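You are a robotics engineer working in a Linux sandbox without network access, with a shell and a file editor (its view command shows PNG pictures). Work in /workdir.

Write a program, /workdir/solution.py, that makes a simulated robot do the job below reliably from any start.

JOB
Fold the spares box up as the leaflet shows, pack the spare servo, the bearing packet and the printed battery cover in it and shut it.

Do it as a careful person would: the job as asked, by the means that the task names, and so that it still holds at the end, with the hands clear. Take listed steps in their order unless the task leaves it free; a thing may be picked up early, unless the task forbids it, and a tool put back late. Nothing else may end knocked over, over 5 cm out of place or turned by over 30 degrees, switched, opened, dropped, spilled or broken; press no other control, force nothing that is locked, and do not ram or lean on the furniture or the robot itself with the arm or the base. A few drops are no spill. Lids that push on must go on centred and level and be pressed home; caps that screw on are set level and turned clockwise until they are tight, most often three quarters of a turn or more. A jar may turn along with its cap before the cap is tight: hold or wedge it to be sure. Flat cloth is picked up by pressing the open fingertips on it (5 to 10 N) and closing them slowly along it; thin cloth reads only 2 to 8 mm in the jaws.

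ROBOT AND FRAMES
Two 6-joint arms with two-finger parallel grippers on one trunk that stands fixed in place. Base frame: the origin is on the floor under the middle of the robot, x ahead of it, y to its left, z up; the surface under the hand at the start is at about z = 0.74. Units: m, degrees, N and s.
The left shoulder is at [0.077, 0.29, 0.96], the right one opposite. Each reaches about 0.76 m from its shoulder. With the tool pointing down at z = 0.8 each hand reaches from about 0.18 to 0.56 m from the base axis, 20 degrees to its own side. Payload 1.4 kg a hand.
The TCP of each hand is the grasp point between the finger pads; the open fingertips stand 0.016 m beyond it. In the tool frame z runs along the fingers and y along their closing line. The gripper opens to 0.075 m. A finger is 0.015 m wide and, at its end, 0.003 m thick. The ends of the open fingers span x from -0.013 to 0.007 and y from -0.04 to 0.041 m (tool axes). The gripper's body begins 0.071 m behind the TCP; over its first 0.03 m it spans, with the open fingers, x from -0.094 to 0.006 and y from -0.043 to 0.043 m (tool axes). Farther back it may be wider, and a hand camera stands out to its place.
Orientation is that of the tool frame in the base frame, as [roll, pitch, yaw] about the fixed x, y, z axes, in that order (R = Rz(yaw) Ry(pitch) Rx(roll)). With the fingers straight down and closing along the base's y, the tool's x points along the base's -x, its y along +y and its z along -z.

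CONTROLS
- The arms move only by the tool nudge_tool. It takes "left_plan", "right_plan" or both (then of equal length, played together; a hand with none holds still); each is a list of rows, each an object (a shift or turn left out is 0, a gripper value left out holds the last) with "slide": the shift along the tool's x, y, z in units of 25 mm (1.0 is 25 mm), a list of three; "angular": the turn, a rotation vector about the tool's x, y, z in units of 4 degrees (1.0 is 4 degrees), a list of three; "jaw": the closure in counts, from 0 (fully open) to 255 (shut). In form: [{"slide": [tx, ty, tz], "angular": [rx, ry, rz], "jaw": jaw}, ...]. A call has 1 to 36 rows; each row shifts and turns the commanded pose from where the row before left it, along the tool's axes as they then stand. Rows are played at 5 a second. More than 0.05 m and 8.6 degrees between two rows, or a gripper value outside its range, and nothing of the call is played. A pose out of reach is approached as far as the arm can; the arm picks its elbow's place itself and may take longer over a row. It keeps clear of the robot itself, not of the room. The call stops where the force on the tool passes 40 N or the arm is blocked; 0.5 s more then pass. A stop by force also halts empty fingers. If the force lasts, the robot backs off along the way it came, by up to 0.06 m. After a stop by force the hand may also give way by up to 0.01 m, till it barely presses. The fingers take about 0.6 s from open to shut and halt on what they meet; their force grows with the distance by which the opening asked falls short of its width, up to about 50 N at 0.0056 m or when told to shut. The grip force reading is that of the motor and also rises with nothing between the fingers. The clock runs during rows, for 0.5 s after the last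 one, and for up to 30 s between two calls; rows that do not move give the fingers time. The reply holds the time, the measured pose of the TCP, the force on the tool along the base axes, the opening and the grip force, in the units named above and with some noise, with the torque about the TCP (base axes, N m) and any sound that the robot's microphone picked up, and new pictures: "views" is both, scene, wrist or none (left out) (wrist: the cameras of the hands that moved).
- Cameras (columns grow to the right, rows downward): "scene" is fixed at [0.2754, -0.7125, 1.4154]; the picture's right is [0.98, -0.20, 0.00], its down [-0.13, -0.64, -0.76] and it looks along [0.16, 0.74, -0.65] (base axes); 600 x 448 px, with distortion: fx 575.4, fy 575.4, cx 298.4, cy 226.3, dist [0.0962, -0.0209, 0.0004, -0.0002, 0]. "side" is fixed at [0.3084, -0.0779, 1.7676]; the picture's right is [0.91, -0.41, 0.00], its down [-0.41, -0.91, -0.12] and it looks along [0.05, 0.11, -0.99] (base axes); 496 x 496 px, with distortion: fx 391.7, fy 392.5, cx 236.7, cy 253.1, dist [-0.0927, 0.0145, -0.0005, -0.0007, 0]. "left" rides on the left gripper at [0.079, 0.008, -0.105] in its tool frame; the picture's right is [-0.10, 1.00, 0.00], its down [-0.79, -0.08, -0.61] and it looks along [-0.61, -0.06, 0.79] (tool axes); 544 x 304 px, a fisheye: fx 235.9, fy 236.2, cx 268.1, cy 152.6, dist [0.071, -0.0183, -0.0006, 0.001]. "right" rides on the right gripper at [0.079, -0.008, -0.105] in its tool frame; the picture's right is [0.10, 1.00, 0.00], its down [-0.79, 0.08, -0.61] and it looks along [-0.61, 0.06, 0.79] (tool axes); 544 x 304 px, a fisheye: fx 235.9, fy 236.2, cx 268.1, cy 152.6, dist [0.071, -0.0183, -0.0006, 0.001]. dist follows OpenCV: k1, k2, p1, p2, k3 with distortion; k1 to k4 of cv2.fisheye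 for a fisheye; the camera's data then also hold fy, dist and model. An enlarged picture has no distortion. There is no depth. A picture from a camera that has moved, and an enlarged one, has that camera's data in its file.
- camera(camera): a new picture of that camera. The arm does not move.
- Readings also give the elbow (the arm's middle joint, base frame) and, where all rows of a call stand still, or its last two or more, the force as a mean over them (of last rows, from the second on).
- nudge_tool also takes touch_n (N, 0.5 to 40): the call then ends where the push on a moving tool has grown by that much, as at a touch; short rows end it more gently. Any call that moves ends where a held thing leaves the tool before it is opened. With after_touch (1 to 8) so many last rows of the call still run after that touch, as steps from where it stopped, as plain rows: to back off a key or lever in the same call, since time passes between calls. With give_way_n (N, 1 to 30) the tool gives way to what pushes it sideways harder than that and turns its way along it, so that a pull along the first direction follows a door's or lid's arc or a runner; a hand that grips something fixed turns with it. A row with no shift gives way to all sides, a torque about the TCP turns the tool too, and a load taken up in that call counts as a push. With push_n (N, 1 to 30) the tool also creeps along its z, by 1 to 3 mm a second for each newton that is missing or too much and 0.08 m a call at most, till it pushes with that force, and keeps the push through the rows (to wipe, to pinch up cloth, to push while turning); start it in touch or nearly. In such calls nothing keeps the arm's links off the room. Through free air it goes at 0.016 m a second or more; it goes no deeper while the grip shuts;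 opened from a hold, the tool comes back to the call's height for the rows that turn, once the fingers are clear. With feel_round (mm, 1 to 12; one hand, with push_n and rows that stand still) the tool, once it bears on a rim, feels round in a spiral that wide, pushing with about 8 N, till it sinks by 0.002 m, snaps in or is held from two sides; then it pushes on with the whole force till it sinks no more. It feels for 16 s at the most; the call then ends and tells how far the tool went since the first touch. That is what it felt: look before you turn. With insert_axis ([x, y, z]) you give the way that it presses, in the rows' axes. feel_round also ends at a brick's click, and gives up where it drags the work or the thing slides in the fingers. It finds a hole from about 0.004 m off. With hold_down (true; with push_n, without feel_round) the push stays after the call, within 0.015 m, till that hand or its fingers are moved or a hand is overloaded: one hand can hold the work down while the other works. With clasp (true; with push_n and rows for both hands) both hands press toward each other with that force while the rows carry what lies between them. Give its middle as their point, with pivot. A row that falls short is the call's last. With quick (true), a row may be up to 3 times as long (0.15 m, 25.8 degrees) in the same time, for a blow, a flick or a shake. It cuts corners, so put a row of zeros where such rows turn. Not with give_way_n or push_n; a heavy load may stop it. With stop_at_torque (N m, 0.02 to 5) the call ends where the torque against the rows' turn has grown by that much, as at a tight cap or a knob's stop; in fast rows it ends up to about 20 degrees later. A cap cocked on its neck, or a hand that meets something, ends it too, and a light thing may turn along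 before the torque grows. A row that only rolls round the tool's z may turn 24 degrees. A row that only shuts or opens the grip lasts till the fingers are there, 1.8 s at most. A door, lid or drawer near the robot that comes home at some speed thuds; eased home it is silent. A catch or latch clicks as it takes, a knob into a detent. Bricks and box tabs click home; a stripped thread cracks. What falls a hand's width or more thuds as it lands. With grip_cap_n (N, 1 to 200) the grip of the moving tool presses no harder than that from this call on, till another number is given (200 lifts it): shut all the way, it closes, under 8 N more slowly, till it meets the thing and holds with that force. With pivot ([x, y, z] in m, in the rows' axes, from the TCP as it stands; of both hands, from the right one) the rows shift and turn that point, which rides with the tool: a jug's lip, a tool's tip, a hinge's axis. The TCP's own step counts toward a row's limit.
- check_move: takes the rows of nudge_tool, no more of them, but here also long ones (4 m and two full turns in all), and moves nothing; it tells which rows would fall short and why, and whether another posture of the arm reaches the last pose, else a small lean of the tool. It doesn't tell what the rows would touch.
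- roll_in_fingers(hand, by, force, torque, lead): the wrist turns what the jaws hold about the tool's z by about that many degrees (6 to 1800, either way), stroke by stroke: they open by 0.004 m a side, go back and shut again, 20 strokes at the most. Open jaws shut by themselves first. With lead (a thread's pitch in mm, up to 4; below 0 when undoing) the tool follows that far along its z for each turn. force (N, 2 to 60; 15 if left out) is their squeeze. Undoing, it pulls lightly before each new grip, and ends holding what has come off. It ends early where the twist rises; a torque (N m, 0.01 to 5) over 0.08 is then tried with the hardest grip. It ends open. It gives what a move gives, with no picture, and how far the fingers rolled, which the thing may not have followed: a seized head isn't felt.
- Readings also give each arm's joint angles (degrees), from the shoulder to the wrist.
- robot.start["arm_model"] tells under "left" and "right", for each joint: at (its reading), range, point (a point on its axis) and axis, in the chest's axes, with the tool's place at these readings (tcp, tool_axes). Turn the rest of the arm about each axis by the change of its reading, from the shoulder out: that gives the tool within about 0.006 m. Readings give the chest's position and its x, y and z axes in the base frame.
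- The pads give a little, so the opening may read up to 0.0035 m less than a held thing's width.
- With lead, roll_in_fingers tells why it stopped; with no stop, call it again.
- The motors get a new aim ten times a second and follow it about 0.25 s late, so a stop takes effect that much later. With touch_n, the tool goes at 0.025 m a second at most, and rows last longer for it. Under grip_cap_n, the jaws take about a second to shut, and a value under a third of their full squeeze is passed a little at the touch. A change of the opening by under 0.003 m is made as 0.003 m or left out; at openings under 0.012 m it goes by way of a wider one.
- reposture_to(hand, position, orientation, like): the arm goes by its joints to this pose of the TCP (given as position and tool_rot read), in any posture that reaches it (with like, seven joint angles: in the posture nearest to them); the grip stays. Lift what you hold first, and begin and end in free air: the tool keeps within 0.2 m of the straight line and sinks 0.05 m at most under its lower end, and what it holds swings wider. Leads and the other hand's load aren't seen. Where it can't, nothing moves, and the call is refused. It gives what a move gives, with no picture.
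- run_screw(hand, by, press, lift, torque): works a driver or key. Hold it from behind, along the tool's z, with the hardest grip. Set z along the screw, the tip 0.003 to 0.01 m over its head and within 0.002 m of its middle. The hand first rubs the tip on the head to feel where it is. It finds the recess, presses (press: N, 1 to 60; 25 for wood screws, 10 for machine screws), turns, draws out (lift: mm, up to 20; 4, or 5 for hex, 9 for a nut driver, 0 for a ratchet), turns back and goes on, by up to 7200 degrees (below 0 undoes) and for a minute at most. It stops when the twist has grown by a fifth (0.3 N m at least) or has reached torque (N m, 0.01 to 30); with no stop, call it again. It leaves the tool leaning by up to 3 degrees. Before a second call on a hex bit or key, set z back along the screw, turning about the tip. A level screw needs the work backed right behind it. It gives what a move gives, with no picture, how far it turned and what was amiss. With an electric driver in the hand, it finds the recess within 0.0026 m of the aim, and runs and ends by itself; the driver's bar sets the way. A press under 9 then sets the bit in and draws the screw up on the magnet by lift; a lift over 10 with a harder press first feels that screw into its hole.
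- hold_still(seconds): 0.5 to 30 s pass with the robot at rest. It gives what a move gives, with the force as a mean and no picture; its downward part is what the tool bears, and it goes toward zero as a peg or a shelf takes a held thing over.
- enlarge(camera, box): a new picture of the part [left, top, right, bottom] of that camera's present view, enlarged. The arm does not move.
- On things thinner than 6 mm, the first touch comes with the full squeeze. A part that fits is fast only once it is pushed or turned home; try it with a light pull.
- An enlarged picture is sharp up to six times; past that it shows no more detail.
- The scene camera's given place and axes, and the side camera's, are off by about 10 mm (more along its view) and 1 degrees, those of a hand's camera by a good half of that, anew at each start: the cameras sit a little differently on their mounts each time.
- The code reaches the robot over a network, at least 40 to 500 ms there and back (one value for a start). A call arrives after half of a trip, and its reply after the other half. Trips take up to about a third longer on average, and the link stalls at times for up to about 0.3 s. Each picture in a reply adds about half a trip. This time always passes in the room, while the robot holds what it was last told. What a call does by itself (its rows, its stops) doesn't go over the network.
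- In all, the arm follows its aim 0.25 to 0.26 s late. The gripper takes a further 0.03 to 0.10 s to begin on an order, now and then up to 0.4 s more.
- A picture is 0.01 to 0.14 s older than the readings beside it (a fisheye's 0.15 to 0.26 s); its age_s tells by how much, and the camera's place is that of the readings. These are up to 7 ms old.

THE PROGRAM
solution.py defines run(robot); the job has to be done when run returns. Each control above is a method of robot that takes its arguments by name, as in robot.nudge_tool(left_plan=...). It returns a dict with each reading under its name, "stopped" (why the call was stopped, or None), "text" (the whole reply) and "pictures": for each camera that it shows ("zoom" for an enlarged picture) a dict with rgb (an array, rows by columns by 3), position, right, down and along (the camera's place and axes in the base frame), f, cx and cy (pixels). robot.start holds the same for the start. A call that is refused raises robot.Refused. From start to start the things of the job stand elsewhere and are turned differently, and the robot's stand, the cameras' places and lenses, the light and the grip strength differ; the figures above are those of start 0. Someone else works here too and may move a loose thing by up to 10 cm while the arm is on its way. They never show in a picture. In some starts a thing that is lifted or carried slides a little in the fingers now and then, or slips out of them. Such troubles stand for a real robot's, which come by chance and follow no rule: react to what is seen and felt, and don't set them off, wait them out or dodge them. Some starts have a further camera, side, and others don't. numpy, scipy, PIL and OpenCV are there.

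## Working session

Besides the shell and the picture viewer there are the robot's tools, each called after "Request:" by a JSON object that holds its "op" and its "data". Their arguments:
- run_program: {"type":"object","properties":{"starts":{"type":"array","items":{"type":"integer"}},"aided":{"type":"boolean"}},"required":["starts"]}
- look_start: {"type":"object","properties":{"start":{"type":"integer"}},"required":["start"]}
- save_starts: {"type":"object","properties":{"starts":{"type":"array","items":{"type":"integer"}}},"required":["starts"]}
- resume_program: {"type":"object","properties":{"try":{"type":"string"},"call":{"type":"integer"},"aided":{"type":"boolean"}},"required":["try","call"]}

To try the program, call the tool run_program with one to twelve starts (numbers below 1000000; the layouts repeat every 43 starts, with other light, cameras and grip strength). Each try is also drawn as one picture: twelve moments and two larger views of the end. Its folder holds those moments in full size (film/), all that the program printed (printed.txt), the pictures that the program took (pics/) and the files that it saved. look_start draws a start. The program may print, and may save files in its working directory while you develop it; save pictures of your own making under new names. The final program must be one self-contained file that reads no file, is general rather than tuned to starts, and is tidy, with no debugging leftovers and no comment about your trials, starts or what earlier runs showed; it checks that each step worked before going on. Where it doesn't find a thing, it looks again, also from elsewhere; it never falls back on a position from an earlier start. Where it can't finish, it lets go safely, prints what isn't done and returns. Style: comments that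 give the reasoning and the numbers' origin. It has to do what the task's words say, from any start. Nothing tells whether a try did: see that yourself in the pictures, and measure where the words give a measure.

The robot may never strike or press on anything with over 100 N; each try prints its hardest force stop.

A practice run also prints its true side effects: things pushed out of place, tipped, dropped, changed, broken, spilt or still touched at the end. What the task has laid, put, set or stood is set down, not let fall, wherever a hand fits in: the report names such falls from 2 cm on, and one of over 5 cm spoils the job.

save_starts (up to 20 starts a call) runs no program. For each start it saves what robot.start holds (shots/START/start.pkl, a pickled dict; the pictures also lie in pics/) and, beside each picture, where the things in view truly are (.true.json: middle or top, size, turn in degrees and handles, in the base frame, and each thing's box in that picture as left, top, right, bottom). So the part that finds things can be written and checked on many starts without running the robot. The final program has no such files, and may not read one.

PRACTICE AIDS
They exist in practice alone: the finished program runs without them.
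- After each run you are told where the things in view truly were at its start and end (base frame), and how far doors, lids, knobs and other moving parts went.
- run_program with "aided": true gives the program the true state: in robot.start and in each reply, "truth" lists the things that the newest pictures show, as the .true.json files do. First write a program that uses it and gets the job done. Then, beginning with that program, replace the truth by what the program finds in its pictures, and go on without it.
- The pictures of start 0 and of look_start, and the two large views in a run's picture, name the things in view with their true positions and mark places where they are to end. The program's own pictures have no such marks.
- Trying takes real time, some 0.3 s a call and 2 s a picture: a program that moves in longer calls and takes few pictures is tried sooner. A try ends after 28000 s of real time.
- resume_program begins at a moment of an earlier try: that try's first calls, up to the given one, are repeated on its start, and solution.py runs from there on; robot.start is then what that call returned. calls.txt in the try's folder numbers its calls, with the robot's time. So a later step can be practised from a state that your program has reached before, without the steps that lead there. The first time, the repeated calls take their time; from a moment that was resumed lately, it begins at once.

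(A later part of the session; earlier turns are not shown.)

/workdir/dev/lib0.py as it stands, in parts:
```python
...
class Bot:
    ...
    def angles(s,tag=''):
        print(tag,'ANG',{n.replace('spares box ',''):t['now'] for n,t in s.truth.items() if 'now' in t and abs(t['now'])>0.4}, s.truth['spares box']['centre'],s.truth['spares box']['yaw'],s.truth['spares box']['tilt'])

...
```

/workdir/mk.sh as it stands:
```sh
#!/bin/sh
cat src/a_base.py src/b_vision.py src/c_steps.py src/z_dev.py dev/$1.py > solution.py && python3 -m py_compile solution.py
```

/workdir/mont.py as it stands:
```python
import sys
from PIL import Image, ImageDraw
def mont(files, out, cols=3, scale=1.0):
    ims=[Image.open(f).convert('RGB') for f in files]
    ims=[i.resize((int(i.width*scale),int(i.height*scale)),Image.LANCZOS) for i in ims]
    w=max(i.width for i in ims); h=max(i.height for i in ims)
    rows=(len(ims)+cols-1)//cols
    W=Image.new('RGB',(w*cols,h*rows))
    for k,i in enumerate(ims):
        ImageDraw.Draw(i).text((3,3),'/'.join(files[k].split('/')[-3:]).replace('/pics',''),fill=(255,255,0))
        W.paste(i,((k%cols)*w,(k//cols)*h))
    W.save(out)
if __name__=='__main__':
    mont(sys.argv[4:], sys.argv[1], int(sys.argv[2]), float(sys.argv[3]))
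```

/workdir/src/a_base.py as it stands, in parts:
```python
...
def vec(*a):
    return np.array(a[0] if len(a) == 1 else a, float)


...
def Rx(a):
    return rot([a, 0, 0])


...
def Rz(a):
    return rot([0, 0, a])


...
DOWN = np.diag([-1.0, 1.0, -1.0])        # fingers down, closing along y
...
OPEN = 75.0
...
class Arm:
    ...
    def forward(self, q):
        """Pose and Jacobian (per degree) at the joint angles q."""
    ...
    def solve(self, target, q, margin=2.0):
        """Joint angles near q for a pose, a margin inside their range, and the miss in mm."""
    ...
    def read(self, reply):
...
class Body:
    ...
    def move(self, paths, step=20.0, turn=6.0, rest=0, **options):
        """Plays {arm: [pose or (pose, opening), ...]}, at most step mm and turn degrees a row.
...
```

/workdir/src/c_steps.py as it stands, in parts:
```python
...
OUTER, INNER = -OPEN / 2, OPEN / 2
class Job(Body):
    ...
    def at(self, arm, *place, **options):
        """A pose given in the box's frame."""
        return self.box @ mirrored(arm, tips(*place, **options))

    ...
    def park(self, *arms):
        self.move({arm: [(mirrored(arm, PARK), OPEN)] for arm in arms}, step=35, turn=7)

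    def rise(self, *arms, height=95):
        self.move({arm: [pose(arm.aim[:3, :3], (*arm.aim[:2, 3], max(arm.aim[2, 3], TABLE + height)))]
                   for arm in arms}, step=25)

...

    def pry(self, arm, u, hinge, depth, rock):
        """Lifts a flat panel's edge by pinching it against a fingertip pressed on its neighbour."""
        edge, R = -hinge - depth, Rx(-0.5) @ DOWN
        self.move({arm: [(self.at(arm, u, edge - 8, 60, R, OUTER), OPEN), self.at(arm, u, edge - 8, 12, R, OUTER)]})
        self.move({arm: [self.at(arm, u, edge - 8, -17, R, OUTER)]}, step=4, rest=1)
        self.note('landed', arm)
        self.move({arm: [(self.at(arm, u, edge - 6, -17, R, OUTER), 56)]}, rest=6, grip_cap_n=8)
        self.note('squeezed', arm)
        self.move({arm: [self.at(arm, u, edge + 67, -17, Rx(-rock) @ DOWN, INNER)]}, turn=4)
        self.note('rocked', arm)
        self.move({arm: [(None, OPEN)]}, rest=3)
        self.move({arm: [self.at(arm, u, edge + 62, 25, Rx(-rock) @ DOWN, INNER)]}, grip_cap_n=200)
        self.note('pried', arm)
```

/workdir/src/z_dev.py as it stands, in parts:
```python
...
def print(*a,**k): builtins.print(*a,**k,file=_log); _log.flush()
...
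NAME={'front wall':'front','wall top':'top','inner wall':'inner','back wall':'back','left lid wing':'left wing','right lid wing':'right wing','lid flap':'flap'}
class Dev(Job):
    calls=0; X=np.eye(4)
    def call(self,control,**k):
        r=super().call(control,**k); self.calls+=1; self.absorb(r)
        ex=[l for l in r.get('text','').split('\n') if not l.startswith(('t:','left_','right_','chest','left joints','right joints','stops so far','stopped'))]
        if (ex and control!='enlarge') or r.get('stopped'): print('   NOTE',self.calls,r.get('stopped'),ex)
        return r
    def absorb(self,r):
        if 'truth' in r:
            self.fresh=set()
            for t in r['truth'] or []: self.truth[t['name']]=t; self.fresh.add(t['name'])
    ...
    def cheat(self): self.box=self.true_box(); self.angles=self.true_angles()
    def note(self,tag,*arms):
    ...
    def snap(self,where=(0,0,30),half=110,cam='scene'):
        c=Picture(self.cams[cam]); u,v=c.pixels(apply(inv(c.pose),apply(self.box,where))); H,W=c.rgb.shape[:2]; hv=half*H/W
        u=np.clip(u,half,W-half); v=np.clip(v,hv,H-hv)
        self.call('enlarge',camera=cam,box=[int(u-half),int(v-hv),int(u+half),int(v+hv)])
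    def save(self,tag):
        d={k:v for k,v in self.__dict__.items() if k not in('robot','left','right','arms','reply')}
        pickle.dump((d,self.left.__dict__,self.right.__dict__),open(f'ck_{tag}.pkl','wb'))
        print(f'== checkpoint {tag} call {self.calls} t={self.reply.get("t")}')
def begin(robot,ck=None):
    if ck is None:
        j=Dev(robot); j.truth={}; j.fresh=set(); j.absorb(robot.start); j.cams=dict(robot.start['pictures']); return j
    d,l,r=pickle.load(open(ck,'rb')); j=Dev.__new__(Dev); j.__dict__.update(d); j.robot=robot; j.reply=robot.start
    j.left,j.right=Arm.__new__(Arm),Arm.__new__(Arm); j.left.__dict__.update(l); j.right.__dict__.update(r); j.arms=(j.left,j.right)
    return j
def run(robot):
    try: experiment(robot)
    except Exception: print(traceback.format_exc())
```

```bash
cd /workdir
python3 - <<'E'
s=open('src/c_steps.py').read()
s=s[:s.index('    def pry(')]+'''    def pry(self, arm, u, hinge, depth, rock):
        """Lifts a flat panel's edge by pinching it against a fingertip pressed on its neighbour."""
        edge, R = -hinge - depth, Rx(1) @ DOWN
        self.move({arm: [(self.at(arm, u, edge - 8, 60, R, OUTER), OPEN), self.at(arm, u, edge - 8, 12, R, OUTER)]})
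        self.move({arm: [self.at(arm, u, edge - 8, -3, R, OUTER)]}, step=3)
        self.move({arm: [self.at(arm, u, edge - 8, -40, R, OUTER)]}, step=8)
        self.move({arm: [(self.at(arm, u, edge - 6, -40, R, OUTER), 52)]}, rest=6, grip_cap_n=20)
        self.note('squeezed', arm)
        self.move({arm: [self.at(arm, u, edge + 69, -40, Rx(-rock) @ DOWN, INNER)]}, turn=4)
        self.note('rocked', arm)
        self.move({arm: [(None, OPEN)]}, rest=2)
        self.move({arm: [self.at(arm, u, edge + 62, 25, Rx(-rock) @ DOWN, INNER)]}, grip_cap_n=200)

    def hold(self, arm):
        """Presses the base down with two fingertips, the hand leaning out of the other's way."""
        R = Rx(30) @ Rz(90) @ DOWN
        self.move({arm: [(self.at(arm, 0, -70, 110, R), 56), self.at(arm, 0, -40, 50, R), self.at(arm, 0, -40, 14, R)]}, step=30, turn=7)
        self.move({arm: [self.at(arm, 0, -40, 1, R)]}, step=3)
        self.move({arm: [self.at(arm, 0, -40, -22, R)]}, step=8)
        self.note('hold', arm)

    def unhold(self, arm):
        R = Rx(30) @ Rz(90) @ DOWN
        self.move({arm: [self.at(arm, 0, -40, 0, R), self.at(arm, 0, -40, 50, R), self.at(arm, 0, -70, 110, R)]}, step=15)
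        self.note('unhold', arm)

    def fold_side(self, arm):
        R = Rx(25) @ DOWN

        def finger(v, z, width):
            return self.at(arm, 0, v, z, R, -width / 2), width

        self.move({arm: [finger(-165, 70, OPEN), finger(-152, 12, OPEN)]}, step=30)
        self.move({arm: [finger(-150, 1, OPEN), finger(-130, 2, OPEN)]}, step=3)
        self.note('under', arm)
        self.move({arm: [finger(-122, 15, OPEN), finger(-116, 28, OPEN)]}, step=5)
        self.note('up', arm)
        self.move({arm: [finger(-100, 38, 50), finger(-86, 40, 25), finger(-70, 38, 0)]}, step=8)
        self.note('over', arm)
        self.move({arm: [finger(-55, 28, 0), finger(-47, 16, 0)]}, step=6, rest=1)
        self.note('down', arm)
        self.move({arm: [finger(-60, 34, 0), finger(-86, 44, 0), finger(-115, 50, 0), finger(-130, 80, 0)]}, step=12)
        self.note('side', arm)

    def fold_ear(self, arm, end):
        """end: -1 for the front ear, 1 for the back one."""
        wall = -86 - 48 * np.cos(np.radians(self.angles[arm.name + ' side']))

        def jaws(out, width, z=36, outer=wall - 10):
            u = end * (60 + out) - (5 if end < 0 else 0)
            return self.at(arm, u, outer, z, DOWN, -width / 2), width

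        self.move({arm: [jaws(40, 0, 90, wall - 25), jaws(40, 0, 36, wall - 25)]}, step=25)
        self.move({arm: [jaws(40, 0), jaws(36, 30)]}, step=6)
        self.note('ear a', arm)
        self.move({arm: [jaws(22, 44), jaws(0, 50)]}, step=6)
        self.note('ear b', arm)
        far = 34 if end > 0 else 25
        self.move({arm: [jaws(-15, 46), jaws(-far, 36, outer=wall - 5), jaws(-far, 16, outer=wall - 2)]}, step=6, rest=3)
        self.note('ear c', arm)
        self.move({arm: [jaws(-far + 5, 40), jaws(0, 52), jaws(15, 50), jaws(15, 50, 90)]}, step=12)
        self.note('ear', arm)

'''
open('src/c_steps.py','w').write(s)
s=open('src/z_dev.py').read()
s=s.replace("self.calls+=1; self.absorb(r)\n","self.calls+=1; self.absorb(r)\n        if control=='nudge_tool': REC.append([(a.name,a.aim_q-a.offset+a.lead,a.solve(a.reading,a.q,-9)[0],a.forward(a.q)[1],a.force,vec(r[a.name+'_moment']),a.reading) for a in self.arms])\n").replace("class Dev(Job):","REC=[]\nclass Dev(Job):").replace("    except Exception: print(traceback.format_exc())","    except Exception: print(traceback.format_exc())\n    pickle.dump(REC,open('rec.pkl','wb'))")
open('src/z_dev.py','w').write(s)
E
cat > dev/x3.py <<'E'
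def experiment(robot):
    j=begin(robot,'/workdir/runs/021_start6/ck_drag.pkl'); L,R=j.arms
    for arm in (R,L):
        for k in range(2):
            j.cheat(); j.pry(arm,0,86,54,22); j.note('pried')
        j.rise(arm); j.park(arm)
    j.save('pry')
    j.cheat(); j.hold(L); j.cheat(); j.fold_side(R); j.snap(); j.park(R); j.unhold(L); j.park(L)
    j.cheat(); j.hold(R); j.cheat(); j.fold_side(L); j.save('sides')
    for e in (-1,1): j.cheat(); j.fold_ear(L,e)
    j.snap(); j.park(L); j.unhold(R); j.park(R); j.cheat(); j.hold(L)
    for e in (-1,1): j.cheat(); j.fold_ear(R,e)
    j.snap(); j.park(R); j.unhold(L); j.park(L); j.snap(); j.save('ears')
E
./mk.sh x3
```

```text
(no output)
```

Request:
{"op": "resume_program", "data": {"try": "021_start6", "call": 24, "aided": true}}

```text
start 6: the program ran to its end; ended at 249 s after 86 calls; force stops 0; side effects: none; picture: runs/024_start6/film.png
truly, at the start (base frame, m): spares box middle [0.373, 0.037, 0.741], turned -91.0 degrees; spare servo middle [0.334, 0.242, 0.75], turned -49.0 degrees; spares box inside top [0.374, 0.037, 0.742], turned -91.0 degrees; bearing packet middle [0.511, 0.222, 0.749], turned 95.0 degrees; printed battery cover middle [0.392, -0.167, 0.749], turned 151.0 degrees; spares box right front ear middle [0.281, -0.074, 0.741], turned to -0.0 degrees (shut 90.0, open 0.0); spares box left side middle [0.375, 0.15, 0.741], turned to -0.0 degrees (shut 90.0, open 0.0); spares box left front ear middle [0.286, 0.152, 0.741], turned to -0.0 degrees (shut 90.0, open 0.0); spares box right side middle [0.37, -0.076, 0.741], turned to -0.0 degrees (shut 90.0, open 0.0); spares box front wall middle [0.284, 0.039, 0.741], turned to -0.0 degrees (shut 90.0, open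 0.0); spares box wall top middle [0.254, 0.04, 0.741], turned to -0.0 degrees (shut 90.0, open 0.0); spares box inner wall middle [0.225, 0.04, 0.741], turned to -0.0 degrees (shut 90.0, open 0.0); spares box left back ear middle [0.464, 0.148, 0.741], turned to 0.0 degrees (shut 90.0, open 0.0); white tray middle [0.465, 0.405, 0.758], turned -90.0 degrees; spares box right back ear middle [0.459, -0.077, 0.741], turned to 0.0 degrees (shut 90.0, open 0.0); orange plug middle [0.345, -0.262, 0.746], turned -90.0 degrees
truly, at the end (base frame, m): spares box middle [0.38, 0.044, 0.745], turned -79.0 degrees; spare servo middle [0.334, 0.242, 0.75], turned -49.0 degrees; spares box inside top [0.381, 0.044, 0.747], turned -79.0 degrees; bearing packet middle [0.512, 0.224, 0.749], turned 95.0 degrees; printed battery cover middle [0.457, -0.171, 0.749], turned 150.0 degrees; orange plug middle [0.345, -0.262, 0.746], turned -90.0 degrees; yellow plug middle [0.3, -0.382, 0.746], turned -90.0 degrees; spares box left side middle [0.36, 0.15, 0.764], turned to 34.1 degrees (shut 90.0, open 0.0); spares box left front ear middle [0.272, 0.133, 0.762], turned to -0.1 degrees (shut 90.0, open 0.0); red plug middle [0.435, -0.262, 0.746], turned -90.0 degrees; blue plug middle [0.39, -0.382, 0.746], turned -90.0 degrees; spares box left back ear middle [0.447, 0.166, 0.766], turned to -0.0 degrees (shut 90.0, open 0.0); spares box right front ear middle [0.314, -0.084, 0.741], turned to 1.2 degrees (shut 90.0, open 0.0); white tray middle [0.465, 0.405, 0.758], turned -90.0 degrees; spares box right side middle [0.401, -0.067, 0.742], turned to 1.2 degrees (shut 90.0, open 0.0); spares box left lid wing middle [0.536, 0.177, 0.758], turned to 2.9 degrees (shut 90.0, open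 0.0)
truly, parts that move: spares box right front ear turns from 90 (shut) to 0 (open) degrees: -0 at the start, -0 to 1.3 on the way, 1.2 at the end; spares box left side turns from 90 (shut) to 0 (open) degrees: -0 at the start, -0 to 75.1 on the way, 34.1 at the end; spares box left front ear turns from 90 (shut) to 0 (open) degrees: -0 at the start, -0.3 to 0.3 on the way, -0.1 at the end; spares box right side turns from 90 (shut) to 0 (open) degrees: -0 at the start, -0 to 11.8 on the way, 1.2 at the end; spares box front wall turns from 90 (shut) to 0 (open) degrees: -0 at the start, -0 to 0.8 on the way, 0.7 at the end; spares box wall top turns from 90 (shut) to 0 (open) degrees: -0 at the start, -0.1 to -0 on the way, -0.1 at the end; spares box inner wall turns from 90 (shut) to 0 (open) degrees: -0 at the start, -0.1 to -0 on the way, -0.1 at the end; spares box left back ear turns from 90 (shut) to 0 (open) degrees: 0 at the start, 0 to 0.2 on the way, -0 at the end
```

```bash
cd /workdir && ./lg; python3 mont.py /tmp/a.png 2 0.8 $(ls $(ls -d runs/* | tail -1)/pics/*zoom.png)
```

```text
# runs/024_start6
 28 squeezed    | dbox[ 1. -3.  0.] z0 t0 | R[  -3.2 -105.3   -3.3] lag[  2.  -0. -36.  -0.  -2.  -0.] w65 g17 F[-3. -5. 21.]
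 29 rocked      | dbox[ 1. -1.  0.] z0 t0 | R[  -1.  -104.7    9.3] lag[  0.  -0. -35.   0.  -1.  -1.] w52 g0 F[-0.  0. 14.]
 31 pried       | dbox[ 1. -1.  0.] z0 t0
 35 squeezed    | dbox[-0.1 -4.   0. ] z0 t0 | R[  -1.9 -105.1   -3.2] lag[  2.   1. -36.  -0.  -1.  -0.] w64 g16 F[-2. -4. 20.]
 36 rocked      | dbox[ 1. -2.  0.] z0 t0 | R[  -0.5 -104.6    9.4] lag[ -1.   1. -35.   1.  -1.  -1.] w52 g0 F[-2. -2. 14.]
 38 pried       | dbox[-0. -2.  0.] z0 t0
 44 squeezed    | dbox[0.1 4.  0. ] z0 t0 | L[ -1.4 105.8  -2.6] lag[  1.  -1. -37.   0.  -1.  -0.] w63 g18 F[-3.  5. 21.]
 45 rocked     Ls=2 | dbox[1. 2. 0.] z0 t0 | L[ -0.4 105.8  10.3] lag[ -1.  -2. -36.  -1.  -1.   1.] w52 g0 F[-2.  1. 14.]
 47 pried      Ls=2 | dbox[0. 2. 0.] z0 t0
 51 squeezed   Ls=3 | dbox[0.1 5.  0. ] z0 t0 | L[ -1.3 107.1  -2.4] lag[  1.  -4. -37.   0.  -1.   1.] w60 g17 F[-1.  6. 22.]
 52 rocked     Ls=3 | dbox[0. 2. 0.] z0 t0 | L[  0.7 109.   10.8] lag[ -1.  -5. -37.  -1.  -1.   1.] w52 g0 F[-0.  1. 15.]
 54 pried      Ls=3 | dbox[0. 2. 0.] z0 t0
== checkpoint pry call 56 t=120.0
 59 hold       Ls=3 | dbox[ 1. -0.  0.] z0 t0 | L[-2.8 40.5  2.5] lag[  2.  -1. -25.   0.  -0.  -0.] w56 g0 F[-6.  5. 20.]
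 61 under      Ls=3 | dbox[-0. -1.  0.] z0 t0 | R[   0.7 -101.1   16.6] lag[-1.  6.  1.  1. -0.  0.] w75 g1 F[-3. -3.  2.]
 62 up         Ls=3 | dbox[ 1. -1.  0.] z0 t0 | R[ -0.8 -82.   42.8] lag[-0.  1.  1.  1.  0.  0.] w75 g0 F[-0. -0. -1.]
 63 over       Ls=3 | dbox[ 1. -2.  0.] z0 t0 | R[ -0.6 -69.2  36.5] lag[-0.  1.  1.  1.  0.  0.] w0 g35 F[-2. -1.  0.]
 64 down       Ls=3 | dbox[ 1. -2.  0.] z0 t0 | R[ -1.7 -44.3  16.7] lag[ 1. -1. -1.  0. -0. -0.] w0 g36 F[-2. -2.  1.]
 65 side       Ls=3 | dbox[ 1. -2.  0.] z0 t0 | R[  -0.5 -128.    80.8] lag[-1. -0. -1. -0. -0.  0.] w0 g36 F[-0.  1. -1.]
 68 unhold     Ls=3 | dbox[ 2. -2.  0.] z0 t0 | L[ -3.1  72.1 110.1] lag[ 1. -0. -0.  0.  0. -0.] w56 g0 F[ 0. -0. -2.]
 72 hold       Ls=3 | dbox[1. 1. 0.] z0 t0 | R[ -1.4 -39.4   2.2] lag[  0.  -2. -24.  -0.  -0.   0.] w57 g0 F[-5. -6. 17.]
 74 under      Ls=3 | dbox[1. 1. 0.] z0 t0 | L[ -0.1 101.6  16.2] lag[-1. -7.  2. -1.  0. -0.] w75 g0 F[-2.  2.  1.]
 75 up         Ls=29 | dbox[1. 1. 0.] z0 t0 | L[ 0.7 94.8 38.9] lag[ -2. -14.   5.  -3.   0.  -0.] w75 g0 F[ 0.  3. -1.]
 76 over       Ls=71 | dbox[1. 1. 0.] z0 t0 | L[-0.1 94.9 39.8] lag[ -1. -26.  -2.  -5.   0.  -1.] w1 g52 F[-5. 10.  8.]
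 77 down       Ls=75 | dbox[ 1. -0.  0.] z0 t0 | L[ 0.5 91.2 38.8] lag[ -2. -44. -23.  -8.  -0.  -0.] w1 g52 F[-5. 16. 22.]
 78 side       bk=3 Ls=53 Rs=12 | dbox[ 6.3 19.9  1.1] z17 t12 | L[  0.  103.4  74. ] lag[-4.  7.  6.  1.  0. -1.] w1 g52 F[ 2. -4. -7.]
== checkpoint sides call 78 t=172.5
   NOTE 79 stopped in row 5 (left hand): the held thing left the tool; the commanded pose is now the measured one []
 80 ear a      bk=4 Ls=29 lid=2 Rfe=1 Rs=2 | dbox[-15.8  17.2  10.7] z4 t2 | L[-66.8 107.5  34.7] lag[ 0. -0.  1. -0. -0.  0.] w30 g0 F[-2.  2. -0.]
 81 ear b      bk=4 Ls=29 lid=2 Rfe=1 Rs=2 | dbox[-15.8  17.2  10.7] z4 t2 | L[-32.4  92.7  35. ] lag[-0. -2.  1. -0.  0. -0.] w50 g0 F[-1.  1.  0.]
 82 ear c      bk=4 Ls=29 lid=2 Rfe=1 Rs=2 | dbox[-15.8  17.2  10.7] z4 t2 | L[-7.1 96.4 34. ] lag[ 1. -2.  2. -0. -0. -0.] w16 g0 F[ 0. -1. -0.]
 83 ear        bk=4 Ls=29 lid=2 Rfe=1 Rs=2 | dbox[-15.8  17.2  10.7] z4 t2 | L[-46.9  93.7  91. ] lag[-1. -1. -1. -0.  0.  0.] w49 g0 F[-0.  2.  0.]
 85 ear a      bk=4 Lw=4 Ls=29 lid=2 Rfe=1 Rs=2 | dbox[0. 0. 0.] z4 t2 | L[ 96.9 125.3  35.2] lag[-0. -3.  1. -1.  0.  0.] w30 g0 F[-4.  2. -0.]
 86 ear b      bk=4 Lw=4 Ls=29 lid?=2 Rfe=1 Rs=2 | dbox[ 1. -0.  0.] z4 t2 | L[ 58.1 115.5  34.3] lag[ 1. -2.  2. -1. -0. -0.] w50 g0 F[ 4. -0. -1.]
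 87 ear c      bk=5 Lw=4 Ls=34 lid?=2 Rfe=1 Rs=2 | dbox[ 1. -3.  0.] z3 t2 | L[ 25.2 127.   34.9] lag[ 1. -2.  1. -1. -0. -0.] w16 g0 F[ 2. -1. -1.]
 88 ear        bk=5 Lw=4 Ls=34 lid=2 Rfe=1 Rs=2 | dbox[ 1.  -3.  -0.5] z3 t2 | L[ 73.2 120.7  89.5] lag[ 1. -4.  0. -1.  0.  0.] w50 g0 F[-1. -1. -1.]
 91 unhold     bk=2 Lw?=4 Ls=34 lid=1 Rfe=1 Rw=1 Rs=2 | dbox[ 2.  -1.  -0.5] z6 t3 | R[ -1.7 -71.9 104.7] lag[-0.  3.  5.  2.  0.  1.] w57 g0 F[-0.  1. -2.]
 95 hold       bk=9 fr=1 Lw=4 Ls=34 lid=2 Rfe?=1 Rw?=1 Rs=1 | dbox[ 2.  -1.  -0.3] z0 t0 | L[-2.9 41.2  2.2] lag[  1.   0. -24.   0.  -0.  -0.] w55 g0 F[-7.  6. 25.]
 97 ear a      bk=8 fr=1 Lw?=4 Ls=34 lid=2 Rfe=1 Rw?=1 Rs=1 | dbox[ 1. -2.  0.] z0 t0 | R[-103.  -130.3   32.6] lag[1. 4. 3. 1. 0. 0.] w30 g0 F[-2. -2.  2.]
 98 ear b      bk=8 fr=1 Lw?=4 Ls=34 lid=2 Rfe=1 Rw?=1 Rs=1 | dbox[ 2. -2.  0.] z0 t0 | R[ -68.5 -121.4   32.5] lag[1. 5. 3. 2. 0. 0.] w50 g0 F[-4. -2.  1.]
 99 ear c      bk=8 fr=1 Lw?=4 Ls=34 lid?=2 Rfe=1 Rw?=1 Rs=1 | dbox[ 2. -3.  0.] z0 t0 | R[ -47.4 -131.    28. ] lag[ 5.  7.  8.  2. -0.  0.] w16 g0 F[ 1.  1. -1.]
100 ear        bk=8 fr=1 Lw=4 Ls=34 lid=2 Rfe=1 Rw?=1 Rs=1 | dbox[ 3. -3.  0.] z0 t0 | R[ -83.4 -119.6   86.7] lag[0. 4. 3. 2. 0. 0.] w49 g0 F[-1. -1. -1.]
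102 ear a      bk=8 fr=1 Lw?=4 Ls=34 lid=2 Rfe?=1 Rw=1 Rs=1 | dbox[-0. -1.  0.] z0 t0 | R[  96.9 -134.7   34.1] lag[-2.  6.  2.  2.  0.  0.] w30 g0 F[-2. -0.  1.]
103 ear b      bk=8 fr=1 Lw?=4 Ls=34 lid?=2 Rfe=1 Rw=1 Rs=1 | dbox[ 1. -2.  0.] z0 t0 | R[  59.2 -121.2   32.5] lag[-1.  4.  4.  2.  1.  0.] w50 g0 F[4. 3. 0.]
104 ear c      bk=8 fr=1 Lw?=4 Ls=34 lid?=2 Rfe=1 Rw=1 Rs=1 | dbox[ 1. -2.  0.] z0 t0 | R[  24.4 -131.1   31.2] lag[0. 5. 5. 2. 0. 1.] w16 g0 F[3. 2. 0.]
105 ear        bk=8 fr=1 Lw?=4 Ls=34 lid=2 Rfe?=1 Rw=1 Rs=1 | dbox[ 1. -2.  0.] z0 t0 | R[  71.8 -124.5   83.9] lag[1. 8. 6. 2. 0. 1.] w49 g0 F[-4. -4. -1.]
108 unhold     bk=2 fr=1 Lw=3 Ls=34 lid?=2 Rfe?=1 Rw?=1 Rs?=1 | dbox[ 1. -3.  0.] z4 t2 | L[  0.5  74.4 110.1] lag[-1. -1. -0.  0.  0. -0.] w56 g0 F[ 1. -1. -2.]
== checkpoint ears call 110 t=None
```

View /tmp/a.png

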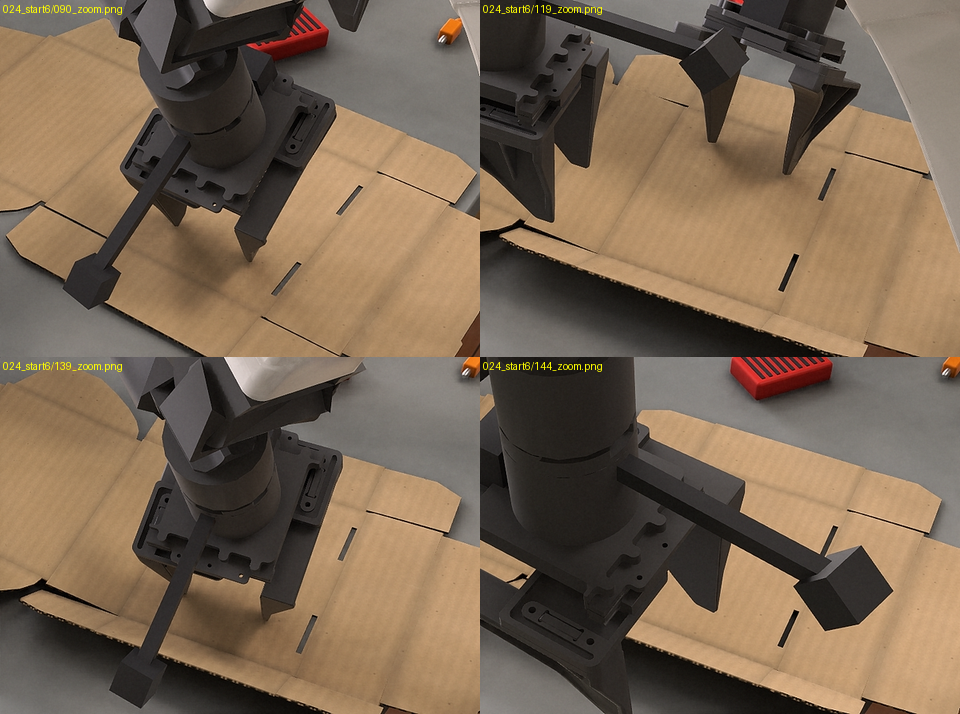

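```bash
cd /workdir; ls; wc -l src/*.py dev/*.py
```

```text
__pycache__
dev
lg
mk.sh
mont.py
pics
runs
shots
solution.py
src
start0
  222 src/a_base.py
  321 src/b_vision.py
  147 src/c_steps.py
   60 src/z_dev.py
   20 dev/cal1.py
   40 dev/cal2.py
   30 dev/cal3.py
   28 dev/e1.py
   29 dev/e10.py
   19 dev/e11.py
   20 dev/e12.py
   21 dev/e13.py
   10 dev/e14.py
   16 dev/e15.py
   11 dev/e2.py
   19 dev/e3.py
   17 dev/e4.py
   19 dev/e5.py
   18 dev/e6.py
   21 dev/e7.py
   19 dev/e8.py
   25 dev/e9.py
   21 dev/geo1.py
   13 dev/k1.py
   19 dev/lag1.py
   12 dev/lay.py
  129 dev/lib0.py
   18 dev/tcal.py
   24 dev/tips1.py
   19 dev/tri.py
   82 dev/v0.py
    6 dev/x1.py
   22 dev/x2.py
   13 dev/x3.py
 1510 total
```

```bash
cd /workdir; cat src/a_base.py
```

```text
import cv2
import numpy as np
from scipy.optimize import least_squares
from scipy.spatial.transform import Rotation


# ------------------------------------------------------------------ geometry
# Lengths are in mm and angles in degrees; a pose is a 4 x 4 matrix.

def vec(*a):
    return np.array(a[0] if len(a) == 1 else a, float)


def rot(v):
    """Rotation matrix of a rotation vector."""
    return cv2.Rodrigues(np.radians(vec(v)))[0]


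def rotvec(R):
    return Rotation.from_matrix(R).as_rotvec(degrees=True)


def Rx(a):
    return rot([a, 0, 0])


def Ry(a):
    return rot([0, a, 0])


def Rz(a):
    return rot([0, 0, a])


def pose(R=np.eye(3), p=(0, 0, 0)):
    M = np.eye(4)
    M[:3, :3], M[:3, 3] = R, p
    return M


def inv(M):
    return pose(M[:3, :3].T, -M[:3, :3].T @ M[:3, 3])


def apply(M, points):
    return np.asarray(points, float) @ M[:3, :3].T + M[:3, 3]


def about(point, R):
    """The turn R about a point."""
    return pose(R, vec(point) - R @ vec(point))


def twist(x):
    return pose(rot(x[3:6]), x[:3])


def gap(a, b):
    """Shift and turn, in the outer frame, that lead from pose a to pose b."""
    return np.r_[b[:3, 3] - a[:3, 3], rotvec(b[:3, :3] @ a[:3, :3].T)]


def on_table(x, y, yaw):
    return pose(Rz(yaw), (x, y, TABLE))


def yaw_of(M):
    return np.degrees(np.arctan2(M[1, 0], M[0, 0]))


TABLE = 740.0
DOWN = np.diag([-1.0, 1.0, -1.0])        # fingers down, closing along y
MIRROR = np.diag([1.0, -1.0, 1.0, 1.0])  # makes a left-hand pose of a right-hand one
TIP = pose(p=(0, 0, 16))                 # the fingers' ends, seen from the TCP
OPEN = 75.0


class Failed(Exception):
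    """A step could not be done."""


# ---------------------------------------------------------------------- arms

class Arm:
    """One arm. Its poses are those of the point midway between the fingers' ends."""

    JOINTS = [0, 1, 3, 4, 5, 6]          # the model's third joint is a dummy
    # How far each joint trails its command in the direction it last moved (its friction
    # over its stiffness); found by comparing commanded with measured joint angles.
    TRAIL = vec(0.24, 0.94, 0.57, 0.62, 0.48, 0.41)

    def __init__(self, name, start):
        self.name = name
        self.side = 1 if name == 'left' else -1
        model, chest = start['arm_model'][name], vec(start['chest position'])
        self.q0 = vec(model['at'])[self.JOINTS]
        self.range = vec(model['range'])[self.JOINTS]
        self.points = (vec(model['point'])[self.JOINTS] + chest) * 1e3
        self.axes = vec(model['axis'])[self.JOINTS]
        self.axes /= np.linalg.norm(self.axes, axis=1)[:, None]
        axes = Rotation.from_matrix(vec(model['tool_axes']).T).as_matrix()
        self.home = pose(axes, (vec(model['tcp']) + chest) * 1e3) @ TIP
        self.offset = np.zeros(6)        # true joint angles minus the readings
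        self.mount = np.eye(4)           # true camera pose in its nominal frame
        self.read(start)
        self.resync()

    def forward(self, q):
        """Pose and Jacobian (per degree) at the joint angles q."""
        M, points, axes = np.eye(4), [], []
        for point, axis, angle in zip(self.points, self.axes, q - self.q0):
            points.append(apply(M, point))
            axes.append(M[:3, :3] @ axis)
            M = M @ about(point, rot(axis * angle))
        M = M @ self.home
        return M, np.vstack([np.radians(np.cross(axes, M[:3, 3] - points)).T, vec(axes).T])

    def solve(self, target, q, margin=2.0):
        """Joint angles near q for a pose, a margin inside their range, and the miss in mm."""
        weight = vec(1, 1, 1, 2, 2, 2)
        low = self.range[:, 0] + self.offset + margin
        high = self.range[:, 1] + self.offset - margin
        for _ in range(30):
            M, J = self.forward(q)
            e, J = gap(M, target) * weight, J * weight[:, None]
            if np.linalg.norm(e) < 0.05:
                break
            pull = J.T @ e
            J = J * ~((q <= low) & (pull < 0) | (q >= high) & (pull > 0))
            dq = np.linalg.solve(J.T @ J + 0.01 * np.eye(6), J.T @ e)
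            if np.abs(dq).max() < 0.002:
                break
            q = np.clip(q + dq * min(1, 20 / np.abs(dq).max()), low, high)
        return q, np.linalg.norm(e)

    def read(self, reply):
        n = self.name
        R = Rotation.from_euler('xyz', reply[n + '_tool_rot'], degrees=True).as_matrix()
        self.reading = pose(R, vec(reply[n + '_position']) * 1e3) @ TIP
        self.q = vec(reply[n + '_joint angles'])[self.JOINTS]
        self.width = reply[n + '_gripper_width'] * 1e3
        self.grip = reply[n + '_finger_force']
        self.force = vec(reply[n + '_wrist_force'])

    def corrected(self, q, reading, offset):
        return self.forward(q + offset)[0] @ inv(self.forward(q)[0]) @ reading

    @property
    def now(self):
        """Where the fingertips truly are."""
        return self.corrected(self.q, self.reading, self.offset)

    def resync(self):
        """After a stop the robot takes the measured pose for its command."""
        self.sent = self.reading
        self.aim, self.aim_q, self.lead = self.now, self.q + self.offset, np.zeros(6)

    def row(self, target):
        """The row that brings the fingertips to a pose, with the joints' trailing made up for."""
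        q, _ = self.solve(target, self.aim_q)
        self.lead = np.clip(self.lead + 2 * (q - self.aim_q), -self.TRAIL, self.TRAIL)
        command = self.forward(q - self.offset + self.lead)[0]
        step = TIP @ inv(self.sent) @ command @ inv(TIP)
        # A row may go 50 mm and 8.6 degrees; what is left over goes into the next one.
        x = gap(np.eye(4), step)
        x /= max(1, np.linalg.norm(x[:3]) / 49, np.linalg.norm(x[3:]) / 8.5)
        self.aim, self.aim_q, self.sent = target, q, self.sent @ inv(TIP) @ twist(x) @ TIP
        return {'slide': (x[:3] / 25).round(5).tolist(), 'angular': (x[3:] / 4).round(5).tolist()}


class Body:
    """Both arms, moved through lists of fingertip poses."""

    def __init__(self, robot):
        self.robot = robot
        self.left, self.right = Arm('left', robot.start), Arm('right', robot.start)
        self.arms = (self.left, self.right)
        self.reply = robot.start

    def call(self, control, **arguments):
        self.reply = getattr(self.robot, control)(**arguments)
        for arm in self.arms:
            if arm.name + '_position' in self.reply:
                arm.read(self.reply)
        return self.reply

    def move(self, paths, step=20.0, turn=6.0, rest=0, **options):
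        """Plays {arm: [pose or (pose, opening), ...]}, at most step mm and turn degrees a row.

        A pose of None stays. An opening is reached by degrees along its leg. Returns False
        where the robot stopped early."""
        paths = {arm: [w if isinstance(w, tuple) else (w, None) for w in path]
                 for arm, path in paths.items()}
        rows = {arm: [] for arm in paths}
        opening = {arm: arm.width for arm in paths}
        for leg in zip(*paths.values()):
            legs = {arm: (arm.aim, gap(arm.aim, arm.aim if end is None else end), width)
                    for arm, (end, width) in zip(paths, leg)}
            count = max(max(np.linalg.norm(d[:3]) / step, np.linalg.norm(d[3:]) / turn)
                        for _, d, _ in legs.values())
            count = max(1, int(np.ceil(count - 1e-6)))
            for arm, (first, d, width) in legs.items():
                for t in np.arange(1, count + 1) / count:
                    row = arm.row(pose(rot(d[3:] * t) @ first[:3, :3], first[:3, 3] + d[:3] * t))
                    if width is not None:
                        asked = opening[arm] + (width - opening[arm]) * t
                        row['jaw'] = int(round(255 * np.clip(1 - asked / OPEN, 0, 1)))
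                    rows[arm].append(row)
                if width is not None:
                    opening[arm] = width
        for arm in paths:
            rows[arm] += [arm.row(arm.aim) for _ in range(rest)]
        for first in range(0, len(rows[arm]), 36):
            plans = {arm.name + '_plan': rows[arm][first:first + 36] for arm in paths}
            reply = self.call('nudge_tool', **plans, **options)
            if reply['stopped'] or 'out of reach' in reply['text']:
                for arm in self.arms:
                    if reply['stopped'] or arm.name + ' hand out of reach' in reply['text']:
                        arm.resync()
                return False
        return True
```

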